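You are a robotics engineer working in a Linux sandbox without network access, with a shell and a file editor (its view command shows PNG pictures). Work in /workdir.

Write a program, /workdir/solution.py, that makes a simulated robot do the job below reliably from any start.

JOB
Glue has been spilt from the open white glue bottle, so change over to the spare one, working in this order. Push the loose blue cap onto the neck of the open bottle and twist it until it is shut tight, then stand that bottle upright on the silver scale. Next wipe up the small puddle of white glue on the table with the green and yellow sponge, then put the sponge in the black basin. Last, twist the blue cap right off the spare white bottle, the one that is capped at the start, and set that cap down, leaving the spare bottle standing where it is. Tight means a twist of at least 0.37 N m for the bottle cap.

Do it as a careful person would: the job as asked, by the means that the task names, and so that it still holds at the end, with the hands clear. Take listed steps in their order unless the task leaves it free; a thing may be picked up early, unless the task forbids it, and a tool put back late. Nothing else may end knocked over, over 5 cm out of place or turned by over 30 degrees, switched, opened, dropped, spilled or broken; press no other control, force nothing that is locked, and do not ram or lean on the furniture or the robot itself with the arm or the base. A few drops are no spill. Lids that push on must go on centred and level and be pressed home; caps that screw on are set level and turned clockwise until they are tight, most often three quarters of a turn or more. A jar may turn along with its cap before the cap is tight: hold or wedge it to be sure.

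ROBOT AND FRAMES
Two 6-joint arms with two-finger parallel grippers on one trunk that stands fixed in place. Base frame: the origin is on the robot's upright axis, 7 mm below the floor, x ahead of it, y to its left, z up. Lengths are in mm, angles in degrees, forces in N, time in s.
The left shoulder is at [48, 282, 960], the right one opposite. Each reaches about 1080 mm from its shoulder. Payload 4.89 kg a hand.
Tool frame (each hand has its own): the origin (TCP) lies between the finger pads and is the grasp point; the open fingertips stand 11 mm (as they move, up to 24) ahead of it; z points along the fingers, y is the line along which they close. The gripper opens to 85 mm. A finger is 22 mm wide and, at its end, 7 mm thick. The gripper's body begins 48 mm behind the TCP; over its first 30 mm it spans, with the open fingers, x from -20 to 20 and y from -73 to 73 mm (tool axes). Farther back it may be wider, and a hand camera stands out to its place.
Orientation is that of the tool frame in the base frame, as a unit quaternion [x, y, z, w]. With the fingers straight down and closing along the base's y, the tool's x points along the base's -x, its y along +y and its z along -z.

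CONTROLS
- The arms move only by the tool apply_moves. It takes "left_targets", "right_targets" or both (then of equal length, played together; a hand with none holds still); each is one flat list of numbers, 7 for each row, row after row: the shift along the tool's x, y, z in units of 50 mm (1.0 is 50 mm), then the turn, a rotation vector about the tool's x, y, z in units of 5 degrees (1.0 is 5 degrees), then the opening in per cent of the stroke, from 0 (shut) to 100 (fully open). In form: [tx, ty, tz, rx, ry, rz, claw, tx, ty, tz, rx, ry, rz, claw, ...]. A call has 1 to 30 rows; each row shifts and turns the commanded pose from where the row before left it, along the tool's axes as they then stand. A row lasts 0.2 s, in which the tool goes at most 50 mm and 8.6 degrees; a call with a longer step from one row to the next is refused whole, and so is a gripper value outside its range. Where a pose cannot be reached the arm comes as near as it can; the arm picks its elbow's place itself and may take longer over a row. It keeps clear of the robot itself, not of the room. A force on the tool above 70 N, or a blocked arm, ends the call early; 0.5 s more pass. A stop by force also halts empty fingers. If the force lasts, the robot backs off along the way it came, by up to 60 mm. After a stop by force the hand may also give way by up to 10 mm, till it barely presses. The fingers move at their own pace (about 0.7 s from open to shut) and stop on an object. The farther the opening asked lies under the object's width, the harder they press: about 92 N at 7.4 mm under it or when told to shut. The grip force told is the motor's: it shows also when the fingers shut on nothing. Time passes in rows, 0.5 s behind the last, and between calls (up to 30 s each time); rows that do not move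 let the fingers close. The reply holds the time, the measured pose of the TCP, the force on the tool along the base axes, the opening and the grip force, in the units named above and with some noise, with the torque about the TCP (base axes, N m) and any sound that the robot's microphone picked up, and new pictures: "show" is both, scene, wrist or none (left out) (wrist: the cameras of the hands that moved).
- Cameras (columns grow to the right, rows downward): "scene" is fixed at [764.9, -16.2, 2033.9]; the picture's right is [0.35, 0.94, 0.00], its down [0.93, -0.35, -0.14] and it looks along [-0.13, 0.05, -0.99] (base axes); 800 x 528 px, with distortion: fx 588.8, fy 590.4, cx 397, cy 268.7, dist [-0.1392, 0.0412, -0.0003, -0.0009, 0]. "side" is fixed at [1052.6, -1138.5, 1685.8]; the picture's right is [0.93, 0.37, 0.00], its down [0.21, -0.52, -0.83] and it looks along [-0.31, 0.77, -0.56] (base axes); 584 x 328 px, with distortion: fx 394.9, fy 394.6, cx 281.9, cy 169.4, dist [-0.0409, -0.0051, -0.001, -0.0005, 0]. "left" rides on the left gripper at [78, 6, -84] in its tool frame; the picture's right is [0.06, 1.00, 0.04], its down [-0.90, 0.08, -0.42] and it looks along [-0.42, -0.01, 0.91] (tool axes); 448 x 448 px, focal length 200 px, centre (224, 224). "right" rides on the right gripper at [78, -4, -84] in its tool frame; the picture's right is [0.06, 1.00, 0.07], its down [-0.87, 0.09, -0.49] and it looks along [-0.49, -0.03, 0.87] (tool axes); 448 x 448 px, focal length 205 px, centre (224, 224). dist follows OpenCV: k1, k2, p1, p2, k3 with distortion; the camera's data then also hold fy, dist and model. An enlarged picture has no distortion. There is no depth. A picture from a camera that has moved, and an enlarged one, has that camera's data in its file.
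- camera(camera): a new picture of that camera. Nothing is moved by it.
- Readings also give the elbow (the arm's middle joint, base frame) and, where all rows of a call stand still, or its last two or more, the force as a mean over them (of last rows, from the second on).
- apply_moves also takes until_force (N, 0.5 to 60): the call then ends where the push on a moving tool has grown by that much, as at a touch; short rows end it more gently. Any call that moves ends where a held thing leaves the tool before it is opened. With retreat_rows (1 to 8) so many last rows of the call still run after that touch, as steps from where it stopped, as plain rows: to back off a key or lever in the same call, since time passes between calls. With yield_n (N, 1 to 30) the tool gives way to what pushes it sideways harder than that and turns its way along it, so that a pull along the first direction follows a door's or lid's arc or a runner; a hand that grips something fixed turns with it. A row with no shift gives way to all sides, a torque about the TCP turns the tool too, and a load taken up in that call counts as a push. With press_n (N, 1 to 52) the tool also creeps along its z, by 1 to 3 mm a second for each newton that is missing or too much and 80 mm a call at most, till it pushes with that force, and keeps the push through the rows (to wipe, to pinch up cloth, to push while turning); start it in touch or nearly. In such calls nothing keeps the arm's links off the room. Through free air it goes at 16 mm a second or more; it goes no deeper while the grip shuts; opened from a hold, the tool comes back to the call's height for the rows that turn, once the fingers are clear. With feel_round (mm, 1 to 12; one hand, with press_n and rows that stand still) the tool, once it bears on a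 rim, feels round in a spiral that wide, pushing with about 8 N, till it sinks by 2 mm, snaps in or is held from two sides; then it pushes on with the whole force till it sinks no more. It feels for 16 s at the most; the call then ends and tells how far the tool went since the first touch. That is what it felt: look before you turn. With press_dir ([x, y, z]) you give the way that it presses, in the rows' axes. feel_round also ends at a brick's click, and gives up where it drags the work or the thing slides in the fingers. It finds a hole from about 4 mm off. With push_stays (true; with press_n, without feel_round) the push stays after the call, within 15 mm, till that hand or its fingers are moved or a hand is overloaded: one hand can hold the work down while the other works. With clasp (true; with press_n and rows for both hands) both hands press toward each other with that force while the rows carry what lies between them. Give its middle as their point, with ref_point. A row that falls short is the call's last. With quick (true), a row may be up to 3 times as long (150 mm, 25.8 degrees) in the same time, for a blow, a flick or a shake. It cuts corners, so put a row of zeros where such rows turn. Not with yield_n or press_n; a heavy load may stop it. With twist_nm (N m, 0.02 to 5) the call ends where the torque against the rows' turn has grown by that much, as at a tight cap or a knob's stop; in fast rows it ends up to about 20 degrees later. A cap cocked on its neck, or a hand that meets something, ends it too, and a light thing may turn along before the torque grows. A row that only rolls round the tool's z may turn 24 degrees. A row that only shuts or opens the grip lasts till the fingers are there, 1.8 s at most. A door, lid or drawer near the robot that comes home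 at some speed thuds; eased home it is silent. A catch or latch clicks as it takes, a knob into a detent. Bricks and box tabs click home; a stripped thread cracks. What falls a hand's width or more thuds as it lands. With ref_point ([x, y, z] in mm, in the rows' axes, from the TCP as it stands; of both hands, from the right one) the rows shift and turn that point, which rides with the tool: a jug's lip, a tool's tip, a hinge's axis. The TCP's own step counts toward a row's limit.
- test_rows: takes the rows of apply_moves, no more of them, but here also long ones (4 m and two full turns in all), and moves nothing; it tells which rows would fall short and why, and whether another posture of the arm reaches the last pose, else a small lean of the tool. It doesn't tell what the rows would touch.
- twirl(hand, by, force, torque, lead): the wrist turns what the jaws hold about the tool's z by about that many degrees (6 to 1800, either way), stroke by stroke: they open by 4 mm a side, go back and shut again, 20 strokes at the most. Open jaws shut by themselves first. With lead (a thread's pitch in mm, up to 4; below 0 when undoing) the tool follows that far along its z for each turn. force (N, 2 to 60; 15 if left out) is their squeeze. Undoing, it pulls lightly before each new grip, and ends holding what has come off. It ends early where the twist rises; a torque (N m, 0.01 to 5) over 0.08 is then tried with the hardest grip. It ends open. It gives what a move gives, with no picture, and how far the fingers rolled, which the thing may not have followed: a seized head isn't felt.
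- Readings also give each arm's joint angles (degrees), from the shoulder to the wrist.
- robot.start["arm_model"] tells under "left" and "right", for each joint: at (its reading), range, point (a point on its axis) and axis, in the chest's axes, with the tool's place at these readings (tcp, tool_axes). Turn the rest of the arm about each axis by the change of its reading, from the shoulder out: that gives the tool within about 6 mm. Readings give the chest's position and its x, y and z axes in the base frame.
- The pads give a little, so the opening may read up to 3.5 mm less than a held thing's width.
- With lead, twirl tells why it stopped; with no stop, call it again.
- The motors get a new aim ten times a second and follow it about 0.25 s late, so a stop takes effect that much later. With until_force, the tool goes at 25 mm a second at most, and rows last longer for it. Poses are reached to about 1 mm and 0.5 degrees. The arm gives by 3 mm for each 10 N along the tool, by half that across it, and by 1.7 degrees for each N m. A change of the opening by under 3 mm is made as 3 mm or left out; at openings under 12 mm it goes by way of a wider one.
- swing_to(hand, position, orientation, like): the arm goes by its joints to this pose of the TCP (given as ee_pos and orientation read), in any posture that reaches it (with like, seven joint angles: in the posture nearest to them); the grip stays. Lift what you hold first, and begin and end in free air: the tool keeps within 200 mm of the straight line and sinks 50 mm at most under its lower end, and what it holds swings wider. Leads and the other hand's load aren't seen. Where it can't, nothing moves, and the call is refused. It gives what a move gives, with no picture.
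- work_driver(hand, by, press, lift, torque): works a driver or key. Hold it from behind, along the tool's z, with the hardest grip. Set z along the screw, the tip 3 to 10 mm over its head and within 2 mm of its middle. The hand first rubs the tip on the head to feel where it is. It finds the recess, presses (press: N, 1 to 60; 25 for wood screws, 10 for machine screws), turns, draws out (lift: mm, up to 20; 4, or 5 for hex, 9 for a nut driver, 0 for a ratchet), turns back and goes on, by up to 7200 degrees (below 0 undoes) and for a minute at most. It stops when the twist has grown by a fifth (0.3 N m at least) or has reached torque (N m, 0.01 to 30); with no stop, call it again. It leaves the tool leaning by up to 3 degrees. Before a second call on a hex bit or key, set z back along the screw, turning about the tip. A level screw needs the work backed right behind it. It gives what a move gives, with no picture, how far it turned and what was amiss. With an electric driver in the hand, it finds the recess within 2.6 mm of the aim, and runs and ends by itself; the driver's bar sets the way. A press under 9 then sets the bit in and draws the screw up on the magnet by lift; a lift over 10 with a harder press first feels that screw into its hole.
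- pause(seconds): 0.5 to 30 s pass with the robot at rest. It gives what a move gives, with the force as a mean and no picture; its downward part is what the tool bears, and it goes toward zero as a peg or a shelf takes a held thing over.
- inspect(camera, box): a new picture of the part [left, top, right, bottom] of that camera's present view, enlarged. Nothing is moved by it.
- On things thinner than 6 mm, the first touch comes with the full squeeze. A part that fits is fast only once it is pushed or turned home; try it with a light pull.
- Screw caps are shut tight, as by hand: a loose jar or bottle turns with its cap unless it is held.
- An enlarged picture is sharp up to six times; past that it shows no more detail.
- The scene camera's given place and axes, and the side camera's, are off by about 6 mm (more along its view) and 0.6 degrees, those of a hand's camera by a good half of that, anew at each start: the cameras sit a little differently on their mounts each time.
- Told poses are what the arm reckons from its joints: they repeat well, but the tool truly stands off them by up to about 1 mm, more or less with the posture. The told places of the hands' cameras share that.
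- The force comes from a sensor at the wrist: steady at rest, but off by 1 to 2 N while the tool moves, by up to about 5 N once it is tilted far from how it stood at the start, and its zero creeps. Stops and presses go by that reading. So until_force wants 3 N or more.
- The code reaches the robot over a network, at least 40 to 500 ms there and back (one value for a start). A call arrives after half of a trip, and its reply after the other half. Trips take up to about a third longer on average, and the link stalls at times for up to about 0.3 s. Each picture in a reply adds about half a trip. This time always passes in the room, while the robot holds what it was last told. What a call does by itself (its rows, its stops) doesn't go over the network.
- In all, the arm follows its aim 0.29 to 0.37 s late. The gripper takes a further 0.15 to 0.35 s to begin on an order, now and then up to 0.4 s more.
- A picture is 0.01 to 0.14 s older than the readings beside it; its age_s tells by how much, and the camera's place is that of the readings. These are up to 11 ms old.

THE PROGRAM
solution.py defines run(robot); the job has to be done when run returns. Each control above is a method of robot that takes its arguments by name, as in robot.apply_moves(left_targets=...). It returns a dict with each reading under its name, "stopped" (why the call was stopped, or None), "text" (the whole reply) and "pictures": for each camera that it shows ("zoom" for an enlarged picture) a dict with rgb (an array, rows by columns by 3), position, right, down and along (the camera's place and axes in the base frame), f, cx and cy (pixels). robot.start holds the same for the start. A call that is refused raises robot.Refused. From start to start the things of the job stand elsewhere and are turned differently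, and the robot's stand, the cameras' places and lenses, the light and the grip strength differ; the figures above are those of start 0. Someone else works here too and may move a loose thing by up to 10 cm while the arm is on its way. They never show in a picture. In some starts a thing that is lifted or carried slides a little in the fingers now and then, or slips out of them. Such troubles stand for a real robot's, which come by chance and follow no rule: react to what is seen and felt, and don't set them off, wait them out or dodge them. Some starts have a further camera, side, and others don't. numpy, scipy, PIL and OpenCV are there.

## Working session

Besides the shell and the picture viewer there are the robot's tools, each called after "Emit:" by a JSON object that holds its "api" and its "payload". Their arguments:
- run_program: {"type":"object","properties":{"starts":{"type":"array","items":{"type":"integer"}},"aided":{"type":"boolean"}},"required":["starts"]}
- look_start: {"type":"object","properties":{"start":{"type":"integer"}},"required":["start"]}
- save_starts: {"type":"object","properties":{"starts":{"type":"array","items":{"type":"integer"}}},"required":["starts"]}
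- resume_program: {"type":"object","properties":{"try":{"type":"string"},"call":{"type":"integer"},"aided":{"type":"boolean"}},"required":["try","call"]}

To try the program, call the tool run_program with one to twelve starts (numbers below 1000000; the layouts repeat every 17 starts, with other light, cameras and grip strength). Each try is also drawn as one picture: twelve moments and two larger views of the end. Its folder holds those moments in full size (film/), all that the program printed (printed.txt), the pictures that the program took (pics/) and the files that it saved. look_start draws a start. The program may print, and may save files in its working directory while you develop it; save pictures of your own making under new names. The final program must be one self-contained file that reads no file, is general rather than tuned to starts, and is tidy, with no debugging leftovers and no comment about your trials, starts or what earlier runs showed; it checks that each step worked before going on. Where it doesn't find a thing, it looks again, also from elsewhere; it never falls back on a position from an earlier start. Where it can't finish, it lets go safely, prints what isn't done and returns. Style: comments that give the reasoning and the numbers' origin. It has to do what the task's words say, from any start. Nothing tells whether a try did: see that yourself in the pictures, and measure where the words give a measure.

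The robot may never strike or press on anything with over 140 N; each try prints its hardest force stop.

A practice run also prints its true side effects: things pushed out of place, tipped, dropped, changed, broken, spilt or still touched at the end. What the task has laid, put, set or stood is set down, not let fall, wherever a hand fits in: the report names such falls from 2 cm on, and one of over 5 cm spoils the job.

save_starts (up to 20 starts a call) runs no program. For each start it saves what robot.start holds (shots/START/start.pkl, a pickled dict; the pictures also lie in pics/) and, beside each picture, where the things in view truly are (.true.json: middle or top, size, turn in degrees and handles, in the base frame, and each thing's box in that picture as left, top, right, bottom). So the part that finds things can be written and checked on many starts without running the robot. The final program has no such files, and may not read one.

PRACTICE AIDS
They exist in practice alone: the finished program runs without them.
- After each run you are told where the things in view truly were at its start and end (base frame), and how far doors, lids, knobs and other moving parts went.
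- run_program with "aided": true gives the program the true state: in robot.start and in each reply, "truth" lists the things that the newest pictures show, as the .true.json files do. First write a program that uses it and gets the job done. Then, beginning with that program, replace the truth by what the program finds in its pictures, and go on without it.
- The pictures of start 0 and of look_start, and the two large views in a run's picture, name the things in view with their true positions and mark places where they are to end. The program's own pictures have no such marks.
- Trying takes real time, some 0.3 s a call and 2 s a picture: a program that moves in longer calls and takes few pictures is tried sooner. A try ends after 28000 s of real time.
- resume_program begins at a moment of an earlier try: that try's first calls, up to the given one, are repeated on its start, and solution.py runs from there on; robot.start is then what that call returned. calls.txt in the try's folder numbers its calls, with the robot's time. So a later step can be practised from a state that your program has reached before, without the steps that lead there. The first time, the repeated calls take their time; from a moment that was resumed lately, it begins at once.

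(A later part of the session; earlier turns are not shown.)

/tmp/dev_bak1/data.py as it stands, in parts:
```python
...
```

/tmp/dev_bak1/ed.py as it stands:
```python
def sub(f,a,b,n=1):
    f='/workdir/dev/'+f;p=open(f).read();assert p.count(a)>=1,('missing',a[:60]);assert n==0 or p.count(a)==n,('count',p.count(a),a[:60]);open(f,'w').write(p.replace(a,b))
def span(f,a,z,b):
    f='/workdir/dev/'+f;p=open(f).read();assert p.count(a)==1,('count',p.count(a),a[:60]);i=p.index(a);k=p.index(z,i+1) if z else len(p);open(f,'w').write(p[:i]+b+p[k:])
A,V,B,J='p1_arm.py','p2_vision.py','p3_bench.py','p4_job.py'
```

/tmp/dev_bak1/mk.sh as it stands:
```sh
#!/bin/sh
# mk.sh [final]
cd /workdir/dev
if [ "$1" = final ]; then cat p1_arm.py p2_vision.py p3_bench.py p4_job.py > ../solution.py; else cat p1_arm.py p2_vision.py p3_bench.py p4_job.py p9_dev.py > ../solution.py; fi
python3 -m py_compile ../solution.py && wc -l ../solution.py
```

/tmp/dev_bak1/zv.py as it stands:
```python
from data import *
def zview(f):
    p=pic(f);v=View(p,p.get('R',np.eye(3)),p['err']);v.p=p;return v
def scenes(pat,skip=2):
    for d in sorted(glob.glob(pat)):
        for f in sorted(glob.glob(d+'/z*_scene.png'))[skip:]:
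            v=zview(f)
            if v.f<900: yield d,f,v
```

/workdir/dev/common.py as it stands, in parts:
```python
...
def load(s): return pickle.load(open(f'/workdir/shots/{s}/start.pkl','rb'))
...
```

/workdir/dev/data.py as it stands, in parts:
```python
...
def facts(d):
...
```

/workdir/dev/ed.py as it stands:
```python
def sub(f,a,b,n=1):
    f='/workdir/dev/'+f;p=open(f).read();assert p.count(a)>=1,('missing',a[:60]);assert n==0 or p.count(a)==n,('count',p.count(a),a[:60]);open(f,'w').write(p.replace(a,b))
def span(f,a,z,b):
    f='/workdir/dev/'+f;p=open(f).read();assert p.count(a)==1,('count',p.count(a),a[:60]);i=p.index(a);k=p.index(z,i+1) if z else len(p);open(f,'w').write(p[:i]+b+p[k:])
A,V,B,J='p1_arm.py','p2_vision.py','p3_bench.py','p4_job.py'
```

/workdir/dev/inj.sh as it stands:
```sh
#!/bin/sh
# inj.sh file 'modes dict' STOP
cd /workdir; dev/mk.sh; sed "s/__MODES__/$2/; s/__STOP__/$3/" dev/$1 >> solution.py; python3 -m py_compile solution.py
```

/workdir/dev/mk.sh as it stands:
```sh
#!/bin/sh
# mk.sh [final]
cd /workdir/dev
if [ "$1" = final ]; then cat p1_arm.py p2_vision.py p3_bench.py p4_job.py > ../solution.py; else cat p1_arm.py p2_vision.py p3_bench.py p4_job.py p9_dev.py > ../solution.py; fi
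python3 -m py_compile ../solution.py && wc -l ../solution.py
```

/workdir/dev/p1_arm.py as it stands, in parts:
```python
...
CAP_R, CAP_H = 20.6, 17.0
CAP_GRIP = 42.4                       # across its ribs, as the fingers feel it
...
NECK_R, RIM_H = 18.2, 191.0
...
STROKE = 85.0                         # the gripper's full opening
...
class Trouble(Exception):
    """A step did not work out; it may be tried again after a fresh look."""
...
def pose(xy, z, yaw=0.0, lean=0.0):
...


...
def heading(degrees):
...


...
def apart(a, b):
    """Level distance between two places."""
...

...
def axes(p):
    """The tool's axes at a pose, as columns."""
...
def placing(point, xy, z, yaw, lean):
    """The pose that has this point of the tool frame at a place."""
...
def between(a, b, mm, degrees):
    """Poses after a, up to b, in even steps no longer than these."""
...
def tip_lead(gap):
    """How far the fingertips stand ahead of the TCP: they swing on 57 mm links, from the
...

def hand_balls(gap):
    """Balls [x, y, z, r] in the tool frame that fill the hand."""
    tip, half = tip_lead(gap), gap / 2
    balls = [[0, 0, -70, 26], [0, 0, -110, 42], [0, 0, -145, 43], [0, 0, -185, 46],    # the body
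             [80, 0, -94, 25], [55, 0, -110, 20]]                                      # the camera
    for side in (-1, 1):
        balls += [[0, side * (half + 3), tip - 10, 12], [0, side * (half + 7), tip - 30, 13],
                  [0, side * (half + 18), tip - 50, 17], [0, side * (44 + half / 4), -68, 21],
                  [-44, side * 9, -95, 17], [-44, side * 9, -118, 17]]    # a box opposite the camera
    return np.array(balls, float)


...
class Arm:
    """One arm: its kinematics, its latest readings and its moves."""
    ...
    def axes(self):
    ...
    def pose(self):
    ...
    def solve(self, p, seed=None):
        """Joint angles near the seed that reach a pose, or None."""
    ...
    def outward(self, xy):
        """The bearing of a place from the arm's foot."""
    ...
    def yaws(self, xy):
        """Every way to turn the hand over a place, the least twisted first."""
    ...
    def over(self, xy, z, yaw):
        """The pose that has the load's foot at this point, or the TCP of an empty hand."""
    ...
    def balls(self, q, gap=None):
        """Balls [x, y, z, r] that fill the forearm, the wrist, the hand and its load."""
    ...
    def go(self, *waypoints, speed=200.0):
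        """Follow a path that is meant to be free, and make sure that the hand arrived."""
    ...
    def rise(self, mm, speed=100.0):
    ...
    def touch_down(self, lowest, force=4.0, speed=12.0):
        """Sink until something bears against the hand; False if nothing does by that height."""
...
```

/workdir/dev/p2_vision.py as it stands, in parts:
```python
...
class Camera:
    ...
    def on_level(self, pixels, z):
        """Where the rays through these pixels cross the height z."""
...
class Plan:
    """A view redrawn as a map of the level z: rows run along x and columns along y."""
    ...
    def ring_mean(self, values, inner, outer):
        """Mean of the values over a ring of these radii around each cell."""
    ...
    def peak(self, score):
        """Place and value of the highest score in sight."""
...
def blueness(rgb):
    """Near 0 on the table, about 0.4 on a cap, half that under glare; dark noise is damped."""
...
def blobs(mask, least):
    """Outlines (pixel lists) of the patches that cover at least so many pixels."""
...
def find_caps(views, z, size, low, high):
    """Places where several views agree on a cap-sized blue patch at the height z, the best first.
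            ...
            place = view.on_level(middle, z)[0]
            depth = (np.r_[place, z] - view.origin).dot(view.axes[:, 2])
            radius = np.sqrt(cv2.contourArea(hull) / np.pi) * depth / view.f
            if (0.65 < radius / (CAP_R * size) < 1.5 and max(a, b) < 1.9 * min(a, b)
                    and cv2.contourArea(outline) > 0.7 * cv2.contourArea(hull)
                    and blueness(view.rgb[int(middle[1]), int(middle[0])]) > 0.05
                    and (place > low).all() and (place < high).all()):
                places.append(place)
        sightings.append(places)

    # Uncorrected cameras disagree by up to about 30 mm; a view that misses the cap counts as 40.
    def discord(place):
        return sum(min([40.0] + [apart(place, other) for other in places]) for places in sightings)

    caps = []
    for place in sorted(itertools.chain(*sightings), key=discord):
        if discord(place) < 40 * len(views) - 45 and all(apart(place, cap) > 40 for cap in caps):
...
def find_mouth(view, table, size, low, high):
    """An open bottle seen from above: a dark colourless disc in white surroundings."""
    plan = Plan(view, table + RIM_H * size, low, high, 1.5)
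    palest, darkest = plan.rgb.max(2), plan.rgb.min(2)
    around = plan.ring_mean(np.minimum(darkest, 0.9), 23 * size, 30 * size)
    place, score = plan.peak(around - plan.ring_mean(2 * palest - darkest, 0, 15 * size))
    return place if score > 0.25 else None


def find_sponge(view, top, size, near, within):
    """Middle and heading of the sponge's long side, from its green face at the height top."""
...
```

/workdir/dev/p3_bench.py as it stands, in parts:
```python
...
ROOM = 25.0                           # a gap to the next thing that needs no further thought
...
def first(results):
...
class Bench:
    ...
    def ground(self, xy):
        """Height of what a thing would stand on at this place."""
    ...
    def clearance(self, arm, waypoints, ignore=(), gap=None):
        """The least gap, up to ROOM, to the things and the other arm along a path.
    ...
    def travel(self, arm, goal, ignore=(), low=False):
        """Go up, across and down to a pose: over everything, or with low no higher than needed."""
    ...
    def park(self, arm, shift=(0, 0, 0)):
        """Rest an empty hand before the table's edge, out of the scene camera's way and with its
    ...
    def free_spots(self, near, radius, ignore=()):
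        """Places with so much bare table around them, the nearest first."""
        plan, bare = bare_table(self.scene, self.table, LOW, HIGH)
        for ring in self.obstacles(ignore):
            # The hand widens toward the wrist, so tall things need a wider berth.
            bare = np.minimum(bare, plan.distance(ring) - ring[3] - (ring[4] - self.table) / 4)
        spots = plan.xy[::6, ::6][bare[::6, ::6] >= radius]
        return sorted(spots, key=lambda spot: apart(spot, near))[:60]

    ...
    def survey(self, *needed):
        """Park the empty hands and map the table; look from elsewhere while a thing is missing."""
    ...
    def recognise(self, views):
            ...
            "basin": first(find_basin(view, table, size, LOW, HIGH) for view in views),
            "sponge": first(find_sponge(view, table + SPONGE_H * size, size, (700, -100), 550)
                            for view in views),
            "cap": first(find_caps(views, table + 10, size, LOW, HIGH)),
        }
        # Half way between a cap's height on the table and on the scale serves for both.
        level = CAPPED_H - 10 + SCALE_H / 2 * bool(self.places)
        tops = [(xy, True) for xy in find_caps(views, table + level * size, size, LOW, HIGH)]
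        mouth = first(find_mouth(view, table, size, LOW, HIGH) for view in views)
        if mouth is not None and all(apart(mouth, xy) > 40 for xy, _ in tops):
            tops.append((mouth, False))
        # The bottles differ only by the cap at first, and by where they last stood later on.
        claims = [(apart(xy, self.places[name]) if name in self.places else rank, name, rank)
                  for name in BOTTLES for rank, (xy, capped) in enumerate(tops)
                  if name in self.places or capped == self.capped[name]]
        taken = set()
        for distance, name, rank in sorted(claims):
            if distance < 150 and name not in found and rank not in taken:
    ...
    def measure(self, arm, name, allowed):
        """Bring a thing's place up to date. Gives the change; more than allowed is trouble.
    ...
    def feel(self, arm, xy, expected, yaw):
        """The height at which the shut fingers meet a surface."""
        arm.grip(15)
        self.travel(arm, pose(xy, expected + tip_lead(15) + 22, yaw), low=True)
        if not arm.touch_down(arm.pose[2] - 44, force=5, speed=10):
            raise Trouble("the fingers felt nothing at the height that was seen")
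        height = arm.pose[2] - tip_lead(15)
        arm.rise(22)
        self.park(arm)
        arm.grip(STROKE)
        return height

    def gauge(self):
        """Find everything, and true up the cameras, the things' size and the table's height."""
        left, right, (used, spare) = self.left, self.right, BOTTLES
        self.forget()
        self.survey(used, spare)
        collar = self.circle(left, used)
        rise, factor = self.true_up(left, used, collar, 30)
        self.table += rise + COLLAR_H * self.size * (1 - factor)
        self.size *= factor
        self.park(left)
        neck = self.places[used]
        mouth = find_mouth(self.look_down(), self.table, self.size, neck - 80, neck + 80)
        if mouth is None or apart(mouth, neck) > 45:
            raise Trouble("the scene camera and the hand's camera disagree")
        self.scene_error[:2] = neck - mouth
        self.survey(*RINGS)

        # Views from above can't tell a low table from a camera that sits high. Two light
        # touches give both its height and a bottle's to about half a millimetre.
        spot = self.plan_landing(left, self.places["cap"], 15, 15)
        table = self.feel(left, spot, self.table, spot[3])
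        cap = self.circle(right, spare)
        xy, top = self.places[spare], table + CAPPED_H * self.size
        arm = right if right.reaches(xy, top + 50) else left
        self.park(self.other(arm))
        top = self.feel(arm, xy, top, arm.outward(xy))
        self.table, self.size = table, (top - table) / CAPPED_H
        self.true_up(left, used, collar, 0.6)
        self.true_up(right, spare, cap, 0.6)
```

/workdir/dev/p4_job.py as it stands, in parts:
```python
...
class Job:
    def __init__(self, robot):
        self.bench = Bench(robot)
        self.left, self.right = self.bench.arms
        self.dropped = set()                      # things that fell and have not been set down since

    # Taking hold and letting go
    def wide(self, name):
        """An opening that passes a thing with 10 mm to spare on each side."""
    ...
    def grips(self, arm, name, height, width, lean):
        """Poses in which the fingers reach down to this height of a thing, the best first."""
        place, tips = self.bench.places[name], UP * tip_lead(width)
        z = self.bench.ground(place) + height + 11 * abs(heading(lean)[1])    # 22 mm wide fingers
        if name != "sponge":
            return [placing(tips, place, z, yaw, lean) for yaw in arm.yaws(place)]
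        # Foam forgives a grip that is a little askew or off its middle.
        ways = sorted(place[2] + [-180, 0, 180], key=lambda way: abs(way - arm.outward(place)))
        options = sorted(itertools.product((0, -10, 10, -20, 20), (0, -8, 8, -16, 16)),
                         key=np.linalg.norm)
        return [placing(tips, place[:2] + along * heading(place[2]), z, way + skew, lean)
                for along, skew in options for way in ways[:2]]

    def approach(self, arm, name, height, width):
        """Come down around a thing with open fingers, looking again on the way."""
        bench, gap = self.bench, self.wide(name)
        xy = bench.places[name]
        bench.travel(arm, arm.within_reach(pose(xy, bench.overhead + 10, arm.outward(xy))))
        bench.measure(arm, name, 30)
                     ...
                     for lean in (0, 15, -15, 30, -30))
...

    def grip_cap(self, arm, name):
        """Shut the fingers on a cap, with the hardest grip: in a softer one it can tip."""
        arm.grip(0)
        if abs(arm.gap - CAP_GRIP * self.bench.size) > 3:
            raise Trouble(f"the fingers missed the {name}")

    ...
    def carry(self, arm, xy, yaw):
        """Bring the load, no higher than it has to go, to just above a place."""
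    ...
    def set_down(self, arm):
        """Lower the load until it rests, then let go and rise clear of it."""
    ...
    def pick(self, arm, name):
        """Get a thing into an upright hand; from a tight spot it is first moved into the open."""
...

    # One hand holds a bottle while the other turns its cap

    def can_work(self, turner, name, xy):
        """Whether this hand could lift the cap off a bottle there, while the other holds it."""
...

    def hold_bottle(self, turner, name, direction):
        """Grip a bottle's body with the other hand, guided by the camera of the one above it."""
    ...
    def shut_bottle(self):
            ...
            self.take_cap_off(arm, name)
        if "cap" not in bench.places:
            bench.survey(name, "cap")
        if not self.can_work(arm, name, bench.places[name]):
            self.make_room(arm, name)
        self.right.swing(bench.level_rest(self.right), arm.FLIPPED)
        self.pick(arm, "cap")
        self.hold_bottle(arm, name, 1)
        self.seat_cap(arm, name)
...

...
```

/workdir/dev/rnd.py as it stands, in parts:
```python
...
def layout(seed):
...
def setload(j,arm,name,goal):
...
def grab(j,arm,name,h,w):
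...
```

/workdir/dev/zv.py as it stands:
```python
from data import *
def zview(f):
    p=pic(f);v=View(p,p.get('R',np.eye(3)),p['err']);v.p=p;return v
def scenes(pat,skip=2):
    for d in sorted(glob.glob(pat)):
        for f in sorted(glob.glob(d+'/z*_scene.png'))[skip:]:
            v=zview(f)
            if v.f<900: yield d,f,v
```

View /tmp/a.png

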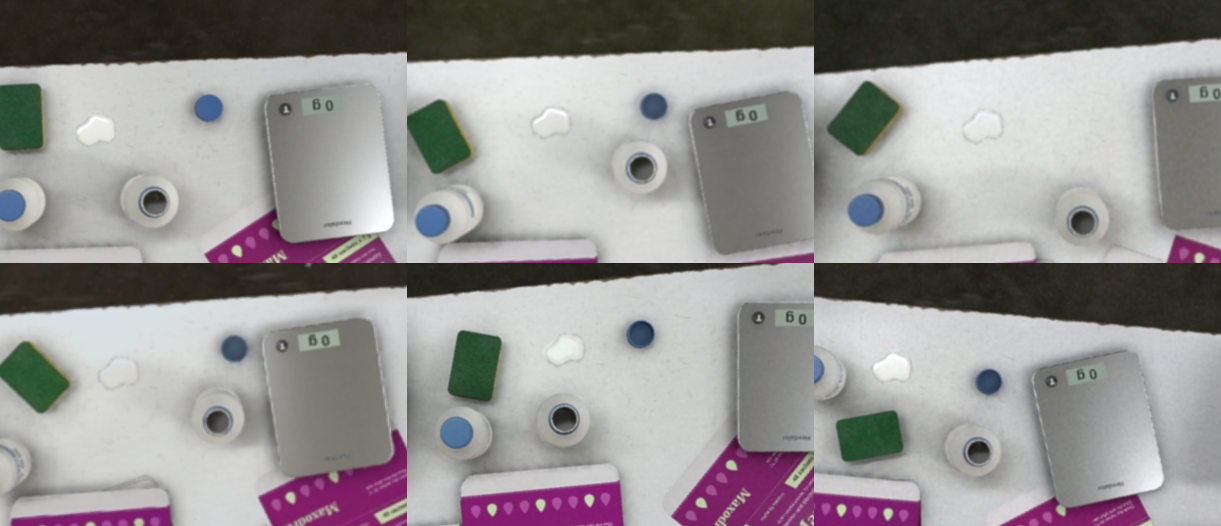

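```bash
cd /workdir; python3 - <<'E'
import sys; sys.path.insert(0,'dev')
from ed import *
sub(B,'''        arm.grip(15)
        self.travel(arm, pose(xy, expected + tip_lead(15) + 22, yaw), low=True)''','''        arm.grip(0)
        self.travel(arm, pose(xy, expected + tip_lead(0) + 22, yaw), low=True)''')
sub(B,'''        height = arm.pose[2] - tip_lead(15)
        arm.rise(22)
        self.park(arm)
        arm.grip(STROKE)
''','''        height = arm.pose[2] - tip_lead(0)
        arm.rise(expected + 22 - height)
        self.park(arm)
        arm.grip(STROKE)
''')
sub(B,'self.places["cap"], 15, 15)','self.places["cap"], 15, 0)')
sub(A,'''def hand_balls(gap):''','''def pinch(xy, z, yaw, lean, gap):
    """The pose in which the 22 mm wide fingers reach down to the height z beside a place.

    The more they lean, the nearer to their lower corner they take it: the pads are deepest there.
    """
    sine = heading(lean)[1]
    return placing([11 * sine, 0, tip_lead(gap)], xy, z + 11 * (abs(sine) - sine ** 2), yaw, lean)


def hand_balls(gap):''')
span(J,"        place, tips = self.bench.places[name]","    def approach",'''        place = self.bench.places[name]
        z = self.bench.ground(place) + height
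        if name != "sponge":
            return [pinch(place, z, yaw, lean, width) for yaw in arm.yaws(place)]
        # Foam forgives a grip that is a little askew or off its middle.
        ways = sorted(place[2] + [-180, 0, 180], key=lambda way: abs(way - arm.outward(place)))
        options = sorted(itertools.product((0, -10, 10, -20, 20), (0, -8, 8, -16, 16)),
                         key=np.linalg.norm)
        return [pinch(place[:2] + along * heading(place[2]), z, way + skew, lean, width)
                for along, skew in options for way in ways[:2]]

''')
sub(J,'''    # One hand holds a bottle while''','''    def right_cap(self, arm):
        """Feel whether the loose cap lies hollow side up, and if so turn it over."""
        bench, size = self.bench, self.bench.size
        self.pick(arm, "cap")
        xy, stages = self.plan_turn_over(arm)
        self.carry(arm, xy, stages[0][0][3])
        self.set_down(arm)
        bench.measure(arm, "cap", 4)
        top = bench.table + CAP_H * size
        if bench.feel(arm, bench.places["cap"], top, arm.pose[3]) > top - 7:
            return
        arm.grip(CAP_GRIP * size + 10)            # so near, the fingers keep it from rolling off
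        bench.travel(arm, stages[0][0], ["cap"])
        for above, grip, turned in stages:
            arm.go(above, grip, speed=60)
            self.grip_cap(arm, "cap")
            arm.go(above, turned, speed=60)
            arm.touch_down(turned[2] - 35)
            arm.grip(CAP_GRIP * size + 10)
        arm.rise(30)

    def plan_turn_over(self, arm):
        """A spot with room for two quarter turns of the cap, which stands on its edge between.

        Each stage is a pose above the grip, the grip, and the first pose tipped by 90 degrees.
        """
        bench, gap = self.bench, CAP_GRIP * self.bench.size
        lying, on_edge = bench.table + CAP_H * bench.size / 2, bench.table + gap / 2
        leans = 35, -55                           # the camera allows less lean than the other side
        for xy in bench.free_spots(arm.foot, 35)[::3]:
            for yaw in arm.yaws(xy):
                stages = []
                for lean, z in zip(leans, (lying, on_edge)):
                    # Each grip is the one that the cap needs at the end at which it lies flat.
                    flat = pinch(xy, bench.table + 3, yaw, lean, gap)
                    middle = (np.r_[xy, lying] - flat[:3]) @ axes(flat)
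                    stages.append([placing(middle, xy, on_edge + 14, yaw, leans[0]),
                                   placing(middle, xy, z, yaw, leans[0]),
                                   placing(middle, xy, on_edge + 14, yaw, leans[1])])
                if bench.clearance(arm, [stages[0][1], flat], gap=self.wide("cap")) > ROOM / 2:
                    return xy, stages
        raise Trouble("there is no room to turn the cap over")

    # One hand holds a bottle while''')
sub(J,'''        if not self.can_work(arm, name, bench.places[name]):
            self.make_room''','''        if self.cap_in_doubt:
            self.right_cap(arm)
        if not self.can_work(arm, name, bench.places[name]):
            self.make_room''')
sub(J,'''        self.pick(arm, "cap")
        self.hold_bottle(arm, name, 1)''','''        self.cap_in_doubt = True
        self.pick(arm, "cap")
        self.hold_bottle(arm, name, 1)''')
sub(J,'''        if "cap" not in bench.places:
            bench.survey(name, "cap")
''','''        bench.survey(name, "cap")
''')
sub(J,'''        self.dropped = set()                      # things that fell and have not been set down since
''','''        self.dropped = set()                      # what fell and has not been set down since
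        self.cap_in_doubt = False                 # after a failed try it may lie either way up
''')
sub(B,"return sorted(spots, key=lambda spot: apart(spot, near))[:60]","return sorted(spots, key=lambda spot: apart(spot, near))[:150]")
E
cat > /tmp/t.py <<'E'
import sys,time;sys.path.insert(0,'/workdir/dev')
from rnd import *
import glob
from zv import zview
for n in range(1,17):
    ds=[d for d in sorted(glob.glob('/workdir/runs/0[12]*')) if int(d.split('start')[1])%17==n and len(glob.glob(d+'/z*_scene.png'))>5]
    if not ds: continue
    j,b=layout(n);b.scene=[v for v in map(zview,sorted(glob.glob(ds[-1]+'/z*_scene.png'))[:7]) if v.f<900][-1]
    L=b.left;g=grab(j,L,'cap',3,42);setload(j,L,'cap',pose(g,g[2],g[3]));t=time.time()
    try: xy,st=j.plan_turn_over(L);print(n,b.places['cap'],xy,st[0][0][3].round(),len(b.free_spots(xy,35)),min(L.balls(L.solve(p,L.UPRIGHT))[-15:,2].min() for s in st for p in s)-b.table-50,round(time.time()-t,1))
    except Trouble as e: print(n,e,time.time()-t)
print(L.limits)
E
OMP_NUM_THREADS=1 python3 /tmp/t.py
```

```text
1 [636. 249.] [618. 166.] -69.0 150 117.18882557863606 0.6
2 [611. 209.] [714.  46.] -165.0 150 59.318690662485096 0.8
3 [604. 151.] [570.  94.] 102.0 150 105.91134296797452 0.5
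4 [637. 306.] [606. 250.] -32.0 150 115.52000743652513 0.5
5 [621. 217.] [594. 130.] -44.0 150 115.48002862554836 0.7
6 [583. 269.] [642. 250.] -16.0 150 115.3301830716091 0.4
7 [649. 141.] [606.  70.] -108.0 150 122.13811811243704 0.8
8 [640. 237.] [594. 286.] -89.0 150 122.03441818685701 0.5
9 [586. 241.] [558. 178.] -41.0 150 115.55992533694257 0.6
10 [591. 216.] [714.  58.] 31.0 150 114.4694352046298 1.2
11 [626. 228.] [618. 238.] -108.0 150 127.58574261661829 0.6
12 [654. 161.] [654. 190.] -126.0 150 112.2701678684275 0.9
13 [620. 273.] [606. 190.] 112.0 150 108.64479054030107 0.7
14 [632. 199.] [630. 118.] -103.0 150 122.19745623670326 0.9
15 [635. 267.] [630. 202.] -81.0 140 117.12643326614852 0.5
16 [679. 206.] [690. 142.] -99.0 126 120.2207951801895 0.6
[[-170.  170.]
 [ -95.  112.]
 [   0.    0.]
 [   2.  164.]
 [ -66.  273.]
 [-170.  170.]
 [-175.  175.]]
```

```bash
cd /workdir && cat > dev/inj_drop.py <<'E'
# test only: let go of the load on purpose; {layout: {step: (nth long call, fraction)}}
_MODE=__MODES__
def _key(b):
    t=[x for x in b.robot.start['truth'] if x['name']=='sponge'][0]['centre'];return _SP[min(_SP,key=lambda k:apart(k,t))]
_SP={(667,-118):0,(693,-99):1,(578,-70):2,(708,-15):3,(668,-61):4,(662,-88):5,(648,-42):6,(753,-60):7,(604,-76):8,(543,-89):9,(656,-78):10,(638,-100):11,(699,-178):12,(650,-1):13,(597,-93):14,(650,-7):15,(658,-102):16}
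_c2=Arm.call;_inj=collections.Counter()
def _mark(n,k):
    f=getattr(Job,n)
    def w(s): _st['step']=k;return f(s)
    setattr(Job,n,w)
for _k,_n in enumerate('shut_bottle weigh_bottle wipe_up stow_sponge open_spare'.split()): _mark(_n,_k+1)
def _c3(self,control,**k):
    b=_st['bench'];step=_st.get('step');nth,frac=_MODE[_key(b)].get(step,(0,0));key=self.side+'_targets'
    if self.load and key in k and len(k[key])>7*5 and 'until_force' not in k and 'press_n' not in k:
        _inj[step]+=1;name=self.load.name
        if _inj[step]==nth:
            t=np.array(k[key]).reshape(-1,7);i=int(frac*(len(t)-3));t[i:i+3,6]=100*(self.gap+(28 if name=='sponge' else 5))/85;k[key]=t[:i+3].ravel().tolist()
            _c2(self,control,**k);print('INJECT drop',name,'at',self.foot-[0,0,b.table])
            r=_c2(self,control,**{key:[0,0,0,0,0,0,100*self.opening/85]*6});r=dict(r);r['stopped']='left the tool';return r
    return _c2(self,control,**k)
Arm.call=_c3
E
dev/inj.sh inj_drop.py "{1:{1:(1,.7),3:(1,1),5:(1,.3)},5:{1:(1,.15),4:(1,.75),2:(1,.5)},6:{1:(1,.5),2:(1,.7),4:(1,.6),5:(1,.5)}}" False
```

```text
1639 ../solution.py
```

Emit:
{"api": "run_program", "payload": {"starts": [1,56,57], "aided": true}}

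```text
start 1: the program ran to its end; ended at 844 s after 366 calls; force stops 0; side effects: glue bottle/cap was dropped, not set down; glue bottle/cap was dropped, not set down; picture: runs/023_start1/film.png
truly, at the start (base frame, mm): glue bottle middle [740.0, 214.0, 912.0], turned -93.0 degrees; kitchen scale pan top [773.0, 408.0, 835.0], turned -80.0 degrees; sponge middle [693.0, -99.0, 833.0]; black basin top [709.0, -346.0, 819.0], turned -84.0 degrees; glue bottle middle [809.0, -71.0, 912.0], turned -71.0 degrees; bottle cap middle [809.0, -71.0, 1003.0], turned -71.0 degrees; basin middle [709.0, -346.0, 886.0], turned -84.0 degrees; bottle cap middle [636.0, 249.0, 824.0], turned -123.0 degrees; kitchen scale tare button middle [673.0, 329.0, 836.0], slid to -0.0 (shut 0.0, open 2.0); crumpled tissue middle [654.0, -418.0, 832.0], turned -84.0 degrees
truly, at the end (base frame, mm): glue bottle middle [777.0, 406.0, 931.0], turned -92.0 degrees; kitchen scale pan top [773.0, 408.0, 835.0], turned -80.0 degrees; sponge middle [728.0, -330.0, 838.0]; black basin top [709.0, -346.0, 819.0], turned -84.0 degrees; glue bottle middle [809.0, -72.0, 912.0], turned -72.0 degrees; bottle cap middle [777.0, 406.0, 1022.0], turned 87.0 degrees; basin middle [709.0, -346.0, 886.0], turned -84.0 degrees; kitchen scale tare button middle [673.0, 329.0, 836.0], slid to -0.0 (shut 0.0, open 2.0); crumpled tissue middle [654.0, -418.0, 832.0], turned -84.0 degrees
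truly, parts that move: kitchen scale tare button slides from 0 (shut) to 2 (open) mm: -0 at the start, -0 to -0 on the way, -0 at the end; tuck flap turns from 0 (shut) to 90 (open) degrees: 0 at the start, 0 to 0 on the way, 0 at the end; tuck flap turns from 0 (shut) to 90 (open) degrees: 0 at the start, 0 to 0 on the way, 0 at the end; tuck flap turns from 0 (shut) to 90 (open) degrees: 0 at the start, 0 to 0 on the way, 0 at the end; outer dust flap turns from 0 (shut) to 90 (open) degrees: 0 at the start, 0 to 0 on the way, -0 at the end; lid panel turns from 0 (shut) to -90 (open) degrees: 0.2 at the start, 0.2 to 0.2 on the way, 0.2 at the end; lid panel turns from 0 (shut) to -90 (open) degrees: 0.1 at the start, 0.1 to 0.1 on the way, 0.1 at the end; lid panel turns from 0 (shut) to -90 (open) degrees: 0.2 at the start, 0.2 to 0.2 on the way, 0.2 at the end
Done: find the things
INJECT drop cap at [685.5 231.1 241.6]
Trying to cap the open bottle: the left hand did not arrive (left the tool)
Trying to cap the open bottle: there is no place where both hands reach the used bottle
Done: cap the open bottle
Done: stand it on the scale
INJECT drop sponge at [ 692.1 -101.1  144.4]
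Trying to wipe up the glue: the right hand did not arrive (left the tool)
Done: wipe up the glue
Done: put the sponge in the basin
INJECT drop cap at [ 707.1 -100.4  173.3]
Trying to take the spare bottle's cap off and set it down: the right hand did not arrive (left the tool)
Done: take the spare bottle's cap off and set it down
t 839.9 calls 366 cpu 40

start 56: the program ran to its end; ended at 238 s after 169 calls; force stops 0; side effects: glue bottle/cap on the floor; sponge was laid on the spill, not wiped over it; picture: runs/023_start56/film.png
truly, at the start (base frame, mm): glue bottle middle [717.0, 201.0, 896.0], turned 154.0 degrees; kitchen scale pan top [715.0, 375.0, 821.0], turned -81.0 degrees; sponge middle [662.0, -88.0, 819.0]; black basin top [711.0, -373.0, 805.0], turned -75.0 degrees; glue bottle middle [798.0, -134.0, 896.0], turned 169.0 degrees; bottle cap middle [798.0, -134.0, 986.0], turned 169.0 degrees; kitchen scale tare button middle [614.0, 301.0, 822.0], slid to -0.0 (shut 0.0, open 2.0); basin middle [711.0, -373.0, 870.0], turned -75.0 degrees; bottle cap middle [621.0, 217.0, 810.0], turned -40.0 degrees
truly, at the end (base frame, mm): glue bottle middle [717.0, 201.0, 896.0], turned 154.0 degrees; kitchen scale pan top [715.0, 375.0, 821.0], turned -81.0 degrees; sponge middle [662.0, -88.0, 819.0]; black basin top [711.0, -373.0, 805.0], turned -75.0 degrees; glue bottle middle [798.0, -134.0, 896.0], turned 169.0 degrees; lid panel middle [847.0, 397.0, 802.0], turned to 0.8 degrees (shut 0.0, open -90.0); front panel middle [936.0, 439.0, 803.0], turned to 180.0 degrees (shut 180.0, open 90.0); tuck flap middle [790.0, 369.0, 802.0], turned to -0.8 degrees (shut 0.0, open 90.0); outer dust flap middle [943.0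, 250.0, 803.0], turned to 0.0 degrees (shut 0.0, open 90.0); outer side panel middle [1012.0, 282.0, 803.0], turned to 179.9 degrees (shut 180.0, open 90.0); front bottom flap middle [1010.0, 478.0, 803.0], turned to 0.0 degrees (shut 0.0, open 90.0); back bottom flap middle [1055.0, 384.0, 802.0], turned to 0.1 degrees (shut 0.0, open 90.0); outer bottom flap middle [1078.0, 308.0, 803.0], turned to 0.0 degrees (shut 0.0, open 90.0); kitchen scale middle [696.0, 372.0, 811.0], turned -81.0 degrees; outer bottom flap middle [740.0, 643.0, 911.0], turned to 0.0 degrees (shut 0.0, open 90.0); bottle cap middle [798.0, -134.0, 986.0], turned 169.0 degrees
truly, parts that move: kitchen scale tare button slides from 0 (shut) to 2 (open) mm: -0 at the start, -0 to -0 on the way, -0 at the end; tuck flap turns from 0 (shut) to 90 (open) degrees: -0.8 at the start, -0.8 to -0.8 on the way, -0.8 at the end; lid panel turns from 0 (shut) to -90 (open) degrees: 0.8 at the start, 0.8 to 0.8 on the way, 0.8 at the end; tuck flap turns from 0 (shut) to 90 (open) degrees: 0 at the start, 0 to 0 on the way, 0 at the end; tuck flap turns from 0 (shut) to 90 (open) degrees: 0 at the start, 0 to 0 on the way, 0 at the end; outer dust flap turns from 0 (shut) to 90 (open) degrees: 0 at the start, 0 to 0 on the way, 0 at the end; lid panel turns from 0 (shut) to -90 (open) degrees: 0.8 at the start, 0.8 to 0.8 on the way, 0.8 at the end; lid panel turns from 0 (shut) to -90 (open) degrees: 0.2 at the start, 0.2 to 0.2 on the way, 0.2 at the end
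Done: find the things
INJECT drop cap at [621.7 216.3 186.7]
Trying to cap the open bottle: the left hand did not arrive (left the tool)
Trying to cap the open bottle: the cap is not where it was
Trying to cap the open bottle: the cap is not where it was
Trying to cap the open bottle: the cap is not where it was
Trying to cap the open bottle: the cap is not where it was
Not done: cap the open bottle; stand it on the scale; wipe up the glue; put the sponge in the basin; take the spare bottle's cap off and set it down
t 237.1 calls 169 cpu 16

start 57: the program ran to its end; ended at 307 s after 187 calls; force stops 0; side effects: sponge was laid on the spill, not wiped over it; picture: runs/023_start57/film.png
truly, at the start (base frame, mm): glue bottle middle [735.0, 92.0, 913.0], turned 108.0 degrees; kitchen scale pan top [680.0, 464.0, 837.0], turned -90.0 degrees; sponge middle [648.0, -42.0, 834.0]; black basin top [686.0, -318.0, 821.0], turned -68.0 degrees; glue bottle middle [755.0, -54.0, 913.0], turned 109.0 degrees; bottle cap middle [583.0, 269.0, 826.0], turned -133.0 degrees; kitchen scale tare button middle [569.0, 404.0, 837.0], slid to -0.0 (shut 0.0, open 2.0); bottle cap middle [755.0, -54.0, 1004.0], turned 109.0 degrees; kitchen scale middle [661.0, 464.0, 827.0], turned -90.0 degrees; tuck flap middle [779.0, 340.0, 817.0], turned to -1.3 degrees (shut 0.0, open 90.0)
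truly, at the end (base frame, mm): glue bottle middle [704.0, 330.0, 913.0], turned 98.0 degrees; kitchen scale pan top [680.0, 464.0, 837.0], turned -90.0 degrees; sponge middle [648.0, -42.0, 834.0]; black basin top [686.0, -318.0, 821.0], turned -68.0 degrees; glue bottle middle [755.0, -54.0, 913.0], turned 109.0 degrees; bottle cap middle [755.0, -54.0, 1004.0], turned 109.0 degrees; tuck flap middle [829.0, 59.0, 831.0], turned to 0.0 degrees (shut 0.0, open 90.0); tuck flap middle [825.0, 62.0, 829.0], turned to 0.0 degrees (shut 0.0, open 90.0); lid panel middle [893.0, 66.0, 831.0], turned to 0.1 degrees (shut 0.0, open -90.0); lid panel middle [890.0, 68.0, 829.0], turned to 0.2 degrees (shut 0.0, open -90.0); bottle cap middle [704.0, 330.0, 1004.0], turned -171.0 degrees; lid panel middle [898.0, 65.0, 828.0], turned to 0.2 degrees (shut 0.0, open -90.0); front panel middle [989.0, 77.0, 830.0], turned to 180.1 degrees (shut 180.0, open 0.0); front panel middle [993.0, 76.0, 831.0], turned to 180.1 degrees (shut 180.0, open 0.0); glued carton middle [962.0, 21.0, 826.0], turned -85.0 degrees; glued carton middle [966.0, 25.0, 823.0], turned -84.0 degrees
truly, parts that move: kitchen scale tare button slides from 0 (shut) to 2 (open) mm: -0 at the start, -0 to -0 on the way, -0 at the end; tuck flap turns from 0 (shut) to 90 (open) degrees: -1.3 at the start, -1.3 to -1.3 on the way, -1.3 at the end; tuck flap turns from 0 (shut) to 90 (open) degrees: 0 at the start, 0 to 0 on the way, 0 at the end; tuck flap turns from 0 (shut) to 90 (open) degrees: 0 at the start, 0 to 0 on the way, 0 at the end; lid panel turns from 0 (shut) to -90 (open) degrees: 0.2 at the start, 0.2 to 0.2 on the way, 0.2 at the end; lid panel turns from 0 (shut) to -90 (open) degrees: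 0.1 at the start, 0.1 to 0.1 on the way, 0.1 at the end; lid panel turns from 0 (shut) to -90 (open) degrees: 0.2 at the start, 0.2 to 0.2 on the way, 0.2 at the end; tuck flap turns from 0 (shut) to 90 (open) degrees: -1.3 at the start, -1.3 to -1.3 on the way, -1.3 at the end
Done: find the things
INJECT drop cap at [610.7 235.4 238.3]
Trying to cap the open bottle: the left hand did not arrive (left the tool)
Done: cap the open bottle
INJECT drop used bottle at [694.5 373.5  45. ]
Trying to stand it on the scale: the left hand did not arrive (left the tool)
Trying to stand it on the scale: the used bottle is not where it was
Trying to stand it on the scale: the used bottle is not where it was
Trying to stand it on the scale: the used bottle is not where it was
Trying to stand it on the scale: the used bottle is not where it was
Not done: stand it on the scale; wipe up the glue; put the sponge in the basin; take the spare bottle's cap off and set it down
t 306.6 calls 187 cpu 11
```

```bash
cd /workdir && for s in 1 57; do echo == $s; awk '/\] right_cap/{f=1} f{print} /\] can_work/{if(f)exit}' runs/023_start$s/log.txt | grep "truth.*cap\|\] feel\|^  -> " | tr -s ' ' | cut -c1-70 | tr '\n' ';'; done; echo; awk '/\] open_spare/{n++} n==2{print}' runs/023_start1/log.txt | grep "truth.*cap\|= z\|set_down\|!!\|take" | cut -c1-260;  grep "truth.*cap" runs/023_start1/log.txt | tail -9 | head -4; echo; awk '/\] weigh_bottle/{n++} n==2{print}' runs/023_start57/log.txt | cut -c1-220 | head -30; grep "truth.*glue" runs/023_start57/log.txt | tail -3
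```

```text
== 1
 truth[83] bottle cap [645.0, 281.0, 825.0] 135.0 179; truth[84] bottle cap [646.0, 281.0, 844.0] 135.0 179; truth[85] bottle cap [605.0, 224.0, 842.0] 158.0 180; truth[86] bottle cap [605.0, 224.0, 824.0] 158.0 180; [89] feel L [605.4 225.1] 833.6 -80.0; truth[99] bottle cap [606.0, 224.0, 824.0] 158.0 180; truth[100] bottle cap [605.0, 226.0, 850.0] -170.0 90; truth[101] bottle cap [605.0, 226.0, 837.0] -171.0 92; truth[102] bottle cap [608.0, 226.0, 837.0] -170.0 90; truth[104] bottle cap [605.0, 226.0, 837.0] -172.0 90; truth[105] bottle cap [605.0, 226.0, 851.0] -124.0 2; truth[106] bottle cap [605.0, 226.0, 825.0] -124.0 2; truth[107] bottle cap [605.0, 226.0, 824.0] -124.0 0;== 57
 truth[84] bottle cap [609.0, 190.0, 846.0] -106.0 1; truth[85] bottle cap [546.0, 189.0, 844.0] -63.0 0; truth[86] bottle cap [547.0, 189.0, 826.0] -63.0 0; truth[87] bottle cap [547.0, 190.0, 826.0] -64.0 0; [89] feel L [546. 189.6] 833.7 4.6;
  = z816.6 s1.001 scale[754.3 405.1  10. ] basin[ 717.5 -340. ] sponge[ 734.7 -326.3    9.1] spare bottle[810. -65.] used bottle[776.7 410.7] puddle[672.  80.] cap[ 705.5 -104.1] [True, False] L[ 1.5 -1.7 -0.4 -0.2  0.2 -0.1] R[ 1.  -0.8 -1.2  0.   0.  -0.1] S
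  = z816.6 s1.001 scale[754.3 405.1  10. ] basin[ 717.5 -340. ] sponge[ 734.7 -326.3    9.1] spare bottle[810. -65.] used bottle[776.7 410.7] puddle[672.  80.] cap[ 705.5 -104.1] [True, False] L[ 1.5 -1.7 -0.4 -0.2  0.2 -0.1] R[ 1.  -0.8 -1.2  0.   0.  -0.1] S
  [331] take R cap
        truth[341] bottle cap [707.0, -105.0, 824.0] -121.0 0
       truth[342] bottle cap [707.0, -105.0, 844.0] -121.0 0
       truth[343] bottle cap [643.0, -98.0, 843.0] -87.0 0
   [343] set_down R
        truth[344] bottle cap [643.0, -98.0, 825.0] -88.0 0
        truth[345] bottle cap [643.0, -97.0, 824.0] -87.0 0
  [346] take R cap
       truth[357] bottle cap [643.0, -97.0, 844.0] -87.0 0
      truth[358] bottle cap [643.0, -97.0, 842.0] -88.0 0
  [358] set_down R
       truth[359] bottle cap [643.0, -97.0, 824.0] -88.0 0
  = z816.6 s1.001 scale[754.3 405.1  10. ] basin[ 717.5 -340. ] sponge[ 734.6 -326.2    9.2] spare bottle[810. -65.] used bottle[777.3 411.3] puddle[672.  80.] cap[643.4 -96.2] [True, False] L[ 1.5 -1.7 -0.4 -0.2  0.2 -0.1] R[ 1.  -0.8 -1.2  0.   0.  -0.1] S[-
       truth[323] bottle cap [707.0, -106.0, 824.0] -121.0 0
        truth[341] bottle cap [707.0, -105.0, 824.0] -121.0 0
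       truth[342] bottle cap [707.0, -105.0, 844.0] -121.0 0
       truth[343] bottle cap [643.0, -98.0, 843.0] -87.0 0

[155] weigh_bottle
 [155] survey used bottle scale
  [155] travel L [ 490.  300. 1230.  -20.   33.]
  pic z157_scene
  pic z158_left
  pic z159_right
  [159] sight None basin 40
   pic z160_scene
   -> [ 685. -315.]
  = z816.6 s1.007 scale[662.7 466.4   0. ] basin[ 685. -315.] sponge[647.7 -40.  -10.3] spare bottle[754.6 -52.3] used bottle[853.5  94. ] puddle[618. 102.] [False, True] L[-3.7  0.3 -1.4 -0.1 -0.3 -0.1] R[-1.7  0.9  6.1
 [160] take L used bottle
  [160] approach L used bottle 181.8 42.7
   [160] travel L [ 825.8  105.4 1087.6  -22.3    0. ]
   [161] sight L used bottle 20
    pic z162_left
   [162] sight L used bottle 125
    pic z163_left
   !! Trouble('the used bottle is not where it was')
  !! Trouble('the used bottle is not where it was')
 !! Trouble('the used bottle is not where it was')
[163] recover
 [163] holds L
  -> False
 [163] holds R
  -> False
       truth[149] glue bottle [735.0, 93.0, 913.0] 107.0 0
      truth[150] glue bottle [736.0, 92.0, 933.0] 107.0 0
      truth[152] glue bottle [704.0, 330.0, 913.0] 98.0 0
```

```bash
cd /workdir && cat > /tmp/t.py <<'E'
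import sys,re;sys.path.insert(0,'/workdir/dev')
from zv import *
LOW,HIGH=(450,-650),(1000,700)
def sc(view,table,size):
    plan = Plan(view, table + RIM_H * size, LOW, HIGH, 1.5)
    palest, darkest = plan.rgb.max(2), plan.rgb.min(2)
    around = plan.ring_mean(np.minimum(darkest, 0.9), 23 * size, 30 * size)
    return plan.peak(around - plan.ring_mean(2 * palest - darkest, 0, 15 * size))
S=collections.defaultdict(list);FC=[]
for d in sorted(glob.glob('runs/018_*')+glob.glob('runs/02[01]_*')):
    F=facts(d);T=open(d+'/log.txt').read()
    for m in list(re.finditer(r'pic (z\d+_scene)\n *pic (z\d+_left)\n *pic (z\d+_right)\n *\[\d+\] sight None basin',T))[1:]:
        V=[zview(f'{d}/{t}.png') for t in m.groups()];ph=T[:m.start()];op=F['open'] if '] tighten' not in ph else F['spare'] if '] unscrew' in ph else None
        for i,v in enumerate(V):
            p,s=sc(v,F['z0'],F['s']);S[(i>0,op is not None and apart(p,op)<30)].append(s)
        C=find_caps(V,F['z0']+10,F['s'],LOW,HIGH)
        if len(C)!=(op is not None): FC.append((d[-7:],m.group(1),op is not None,np.array(C).round()))
for k,v in S.items(): print('hand' if k[0] else 'scene','true' if k[1] else 'false',len(v),[round(x,2) for x in np.percentile(v,[0,5,50,95,100])])
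for f in FC: print(*f)
E
OMP_NUM_THREADS=1 python3 /tmp/t.py
```

```text
scene true 39 [np.float64(0.42), np.float64(0.43), np.float64(0.52), np.float64(0.59), np.float64(0.62)]
hand true 4 [np.float64(0.36), np.float64(0.36), np.float64(0.4), np.float64(0.43), np.float64(0.43)]
hand false 142 [np.float64(0.29), np.float64(0.3), np.float64(0.38), np.float64(0.48), np.float64(0.5)]
scene false 34 [np.float64(0.16), np.float64(0.17), np.float64(0.21), np.float64(0.23), np.float64(0.23)]
start47 z018_scene True [[621. 275.]
 [967. 412.]]
start47 z122_scene False [[965. 416.]]
start47 z145_scene False [[965. 416.]]
start47 z243_scene False [[965. 416.]]
start47 z278_scene True [[713. 204.]
 [965. 416.]]
start53 z018_scene True [[613. 211.]
 [959. 293.]]
start53 z047_scene True [[610. 206.]
 [960. 281.]]
start53 z062_scene True [[613. 211.]
 [959. 293.]]
start53 z091_scene True [[610. 203.]
 [960. 281.]]
start53 z106_scene True [[614. 211.]
 [959. 293.]]
start53 z132_scene True [[612. 212.]
 [959. 293.]]
start53 z177_scene False [[959. 293.]]
start61 z018_scene True [[591. 215.]
 [915. 354.]]
start61 z045_scene True [[591. 215.]
 [916. 355.]]
start61 z090_scene False [[916. 354.]]
start61 z113_scene False [[916. 355.]]
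start61 z184_scene False [[916. 354.]]
start61 z219_scene True [[653. -61.]
 [916. 354.]]
```

```bash
cd /workdir && cat > /tmp/t.py <<'E'
import sys,re;sys.path.insert(0,'/workdir/dev')
from zv import *
np.set_printoptions(precision=2)
LOW,HIGH=(450,-650),(1000,700)
S=collections.defaultdict(list)
for d in sorted(glob.glob('runs/01[89]_*')+glob.glob('runs/02[012]_*')):
    F=facts(d);T=open(d+'/log.txt').read();z=F['z0']+10;size=F['s']
    for m in list(re.finditer(r'pic (z\d+_scene)\n *pic (z\d+_left)\n *pic (z\d+_right)\n *\[\d+\] sight None basin',T))[1:2]:
        for i,view in enumerate(zview(f'{d}/{t}.png') for t in m.groups()):
          for outline in blobs(blueness(view.rgb) > 0.1, 40):
            hull = cv2.convexHull(outline)
            middle, (a, b), _ = cv2.minAreaRect(hull)
            place = view.on_level(middle, z)[0]
            depth = (np.r_[place, z] - view.origin).dot(view.axes[:, 2])
            radius = np.sqrt(cv2.contourArea(hull) / np.pi) * depth / view.f
            if (0.65 < radius / (CAP_R * size) < 1.5 and max(a, b) < 1.9 * min(a, b) and cv2.contourArea(outline) > 0.7 * cv2.contourArea(hull) and (place > LOW).all() and (place < HIGH).all()):
                mk=cv2.drawContours(np.zeros(view.rgb.shape[:2],np.uint8),[outline.astype(int)],-1,1,-1)>0
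                r,g,b_=np.median(view.rgb[mk],0)
                k='cap' if apart(place,F['cap'])<30 else 'spare' if apart(view.on_level(middle,z+175*size)[0],F['spare'])<30 else 'collar' if apart(view.on_level(middle,z+165*size)[0],F['open'])<30 else 'false'
                S[(k,i>0)].append([(g-r)/(b_-r),radius/CAP_R/size,np.median(blueness(view.rgb[mk]))])
for k,v in sorted(S.items()): print(k,len(v),*np.percentile(v,[0,10,50,90,100],axis=0).T)
E
OMP_NUM_THREADS=1 python3 /tmp/t.py
```

```text
('cap', False) 25 [0.36 0.39 0.43 0.49 0.5 ] [0.98 1.   1.02 1.04 1.05] [0.25 0.25 0.28 0.34 0.37]
('cap', True) 49 [0.37 0.39 0.44 0.49 0.53] [0.8  0.98 1.05 1.12 1.16] [0.19 0.2  0.3  0.38 0.4 ]
('false', False) 26 [0.53 0.63 0.7  0.77 0.8 ] [0.86 0.88 0.93 1.04 1.09] [0.12 0.24 0.45 0.58 0.6 ]
('false', True) 9 [0.48 0.53 0.62 0.7  0.73] [0.66 0.69 0.93 1.13 1.15] [0.12 0.12 0.13 0.44 0.45]
('spare', False) 25 [0.36 0.39 0.42 0.48 0.49] [1.11 1.18 1.22 1.26 1.26] [0.18 0.2  0.27 0.31 0.33]
('spare', True) 11 [0.37 0.38 0.44 0.52 0.56] [1.26 1.36 1.41 1.43 1.49] [0.28 0.31 0.33 0.35 0.36]
```

```bash
cd /workdir && grep -h -A2 "sight L scale" runs/02[01]*/log.txt runs/018*/log.txt | grep -c -- "->"; grep -h "sight L scale" runs/02[01]*/log.txt runs/018*/log.txt | wc -l; grep -h -A2 "sight None basin 125" runs/02[01]*/log.txt | grep -c -- "->"; python3 - <<'E'
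import sys; sys.path.insert(0,'dev')
from ed import *
sub(V,'''    return place if score > 0.25 else None


def find_sponge''','''    return place if score > 0.32 else None    # a mouth has about 0.5, the cartons' print 0.2


def find_sponge''')
sub(B,"        mouth = first(find_mouth(view, table, size, LOW, HIGH) for view in views)\n","        mouth = find_mouth(self.scene, table, size, LOW, HIGH)\n")
span(V,"            if (0.65 < radius / (CAP_R * size) < 1.5","        sightings.append(places)",'''            # A cap's green lies less than half way from its red to its blue; that of the
            # cartons' teal drops two thirds of the way.
            r, g, b = colour = cv2.getRectSubPix(view.rgb.astype(np.float32), (5, 5), middle).mean((0, 1))
            if (0.65 < radius / (CAP_R * size) < 1.5 and max(sides) < 1.9 * min(sides)
                    and cv2.contourArea(outline) > 0.7 * cv2.contourArea(hull)
                    and blueness(colour) > 0.05 and g - r < 0.58 * (b - r)
                    and (place > low).all() and (place < high).all()):
                places.append(place)
''')
sub(V,"            middle, (a, b), _ = cv2.minAreaRect(hull)","            middle, sides, _ = cv2.minAreaRect(hull)")
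sub(V,"cv2.getRectSubPix(view.rgb.astype(np.float32), (5, 5), middle)","cv2.getRectSubPix(view.rgb, (5, 5), middle)")
E
cat > /tmp/t.py <<'E'
import sys,re;sys.path.insert(0,'/workdir/dev')
from zv import *
LOW,HIGH=(450,-650),(1000,700)
n=0
for d in sorted(glob.glob('runs/018_*')+glob.glob('runs/02[012]_*')):
    F=facts(d);T=open(d+'/log.txt').read()
    for m in list(re.finditer(r'pic (z\d+_scene)\n *pic (z\d+_left)\n *pic (z\d+_right)\n *\[\d+\] sight None basin',T)):
        V=[zview(f'{d}/{t}.png') for t in m.groups()];ph=T[:m.start()];op='] tighten' not in ph or '] unscrew' in ph
        C=find_caps(V,F['z0']+10,F['s'],LOW,HIGH);n+=1
        D=find_caps(V,F['z0']+194*F['s'],F['s'],LOW,HIGH)
        if len(C)!=op or len(D)!=2-op: print(d[-11:],m.group(1),op,np.array(C).round(),np.array(D).round())
print(n)
ims=[]
for f in ('runs/021_start60/z035_right.png','runs/021_start60/z033_right.png','runs/021_start61/z018_scene.png'):
    v=zview(f);r,g,b=np.moveaxis(v.rgb,-1,0);y=(np.minimum(r,g)-b)/(np.maximum(r,g)+.15)
    print(np.percentile(y,[90,99,99.9,100]).round(2).tolist())
    ims.append(np.vstack([cv2.resize(x,(400,300)) for x in(np.clip(v.rgb*200,0,255).astype(np.uint8),np.dstack([np.clip(y*400,0,255).astype(np.uint8)]*3))]))
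cv2.imwrite('/tmp/a.png',np.hstack(ims)[...,::-1])
E
OMP_NUM_THREADS=1 python3 /tmp/t.py
```

```text
15
21
11
/022_start4 z072_scene True [] [[787.  -8.]]
108
[0.04, 0.33, 0.37, 0.39]
[0.11, 0.15, 0.18, 0.22]
[0.11, 0.21, 0.23, 0.26]
```

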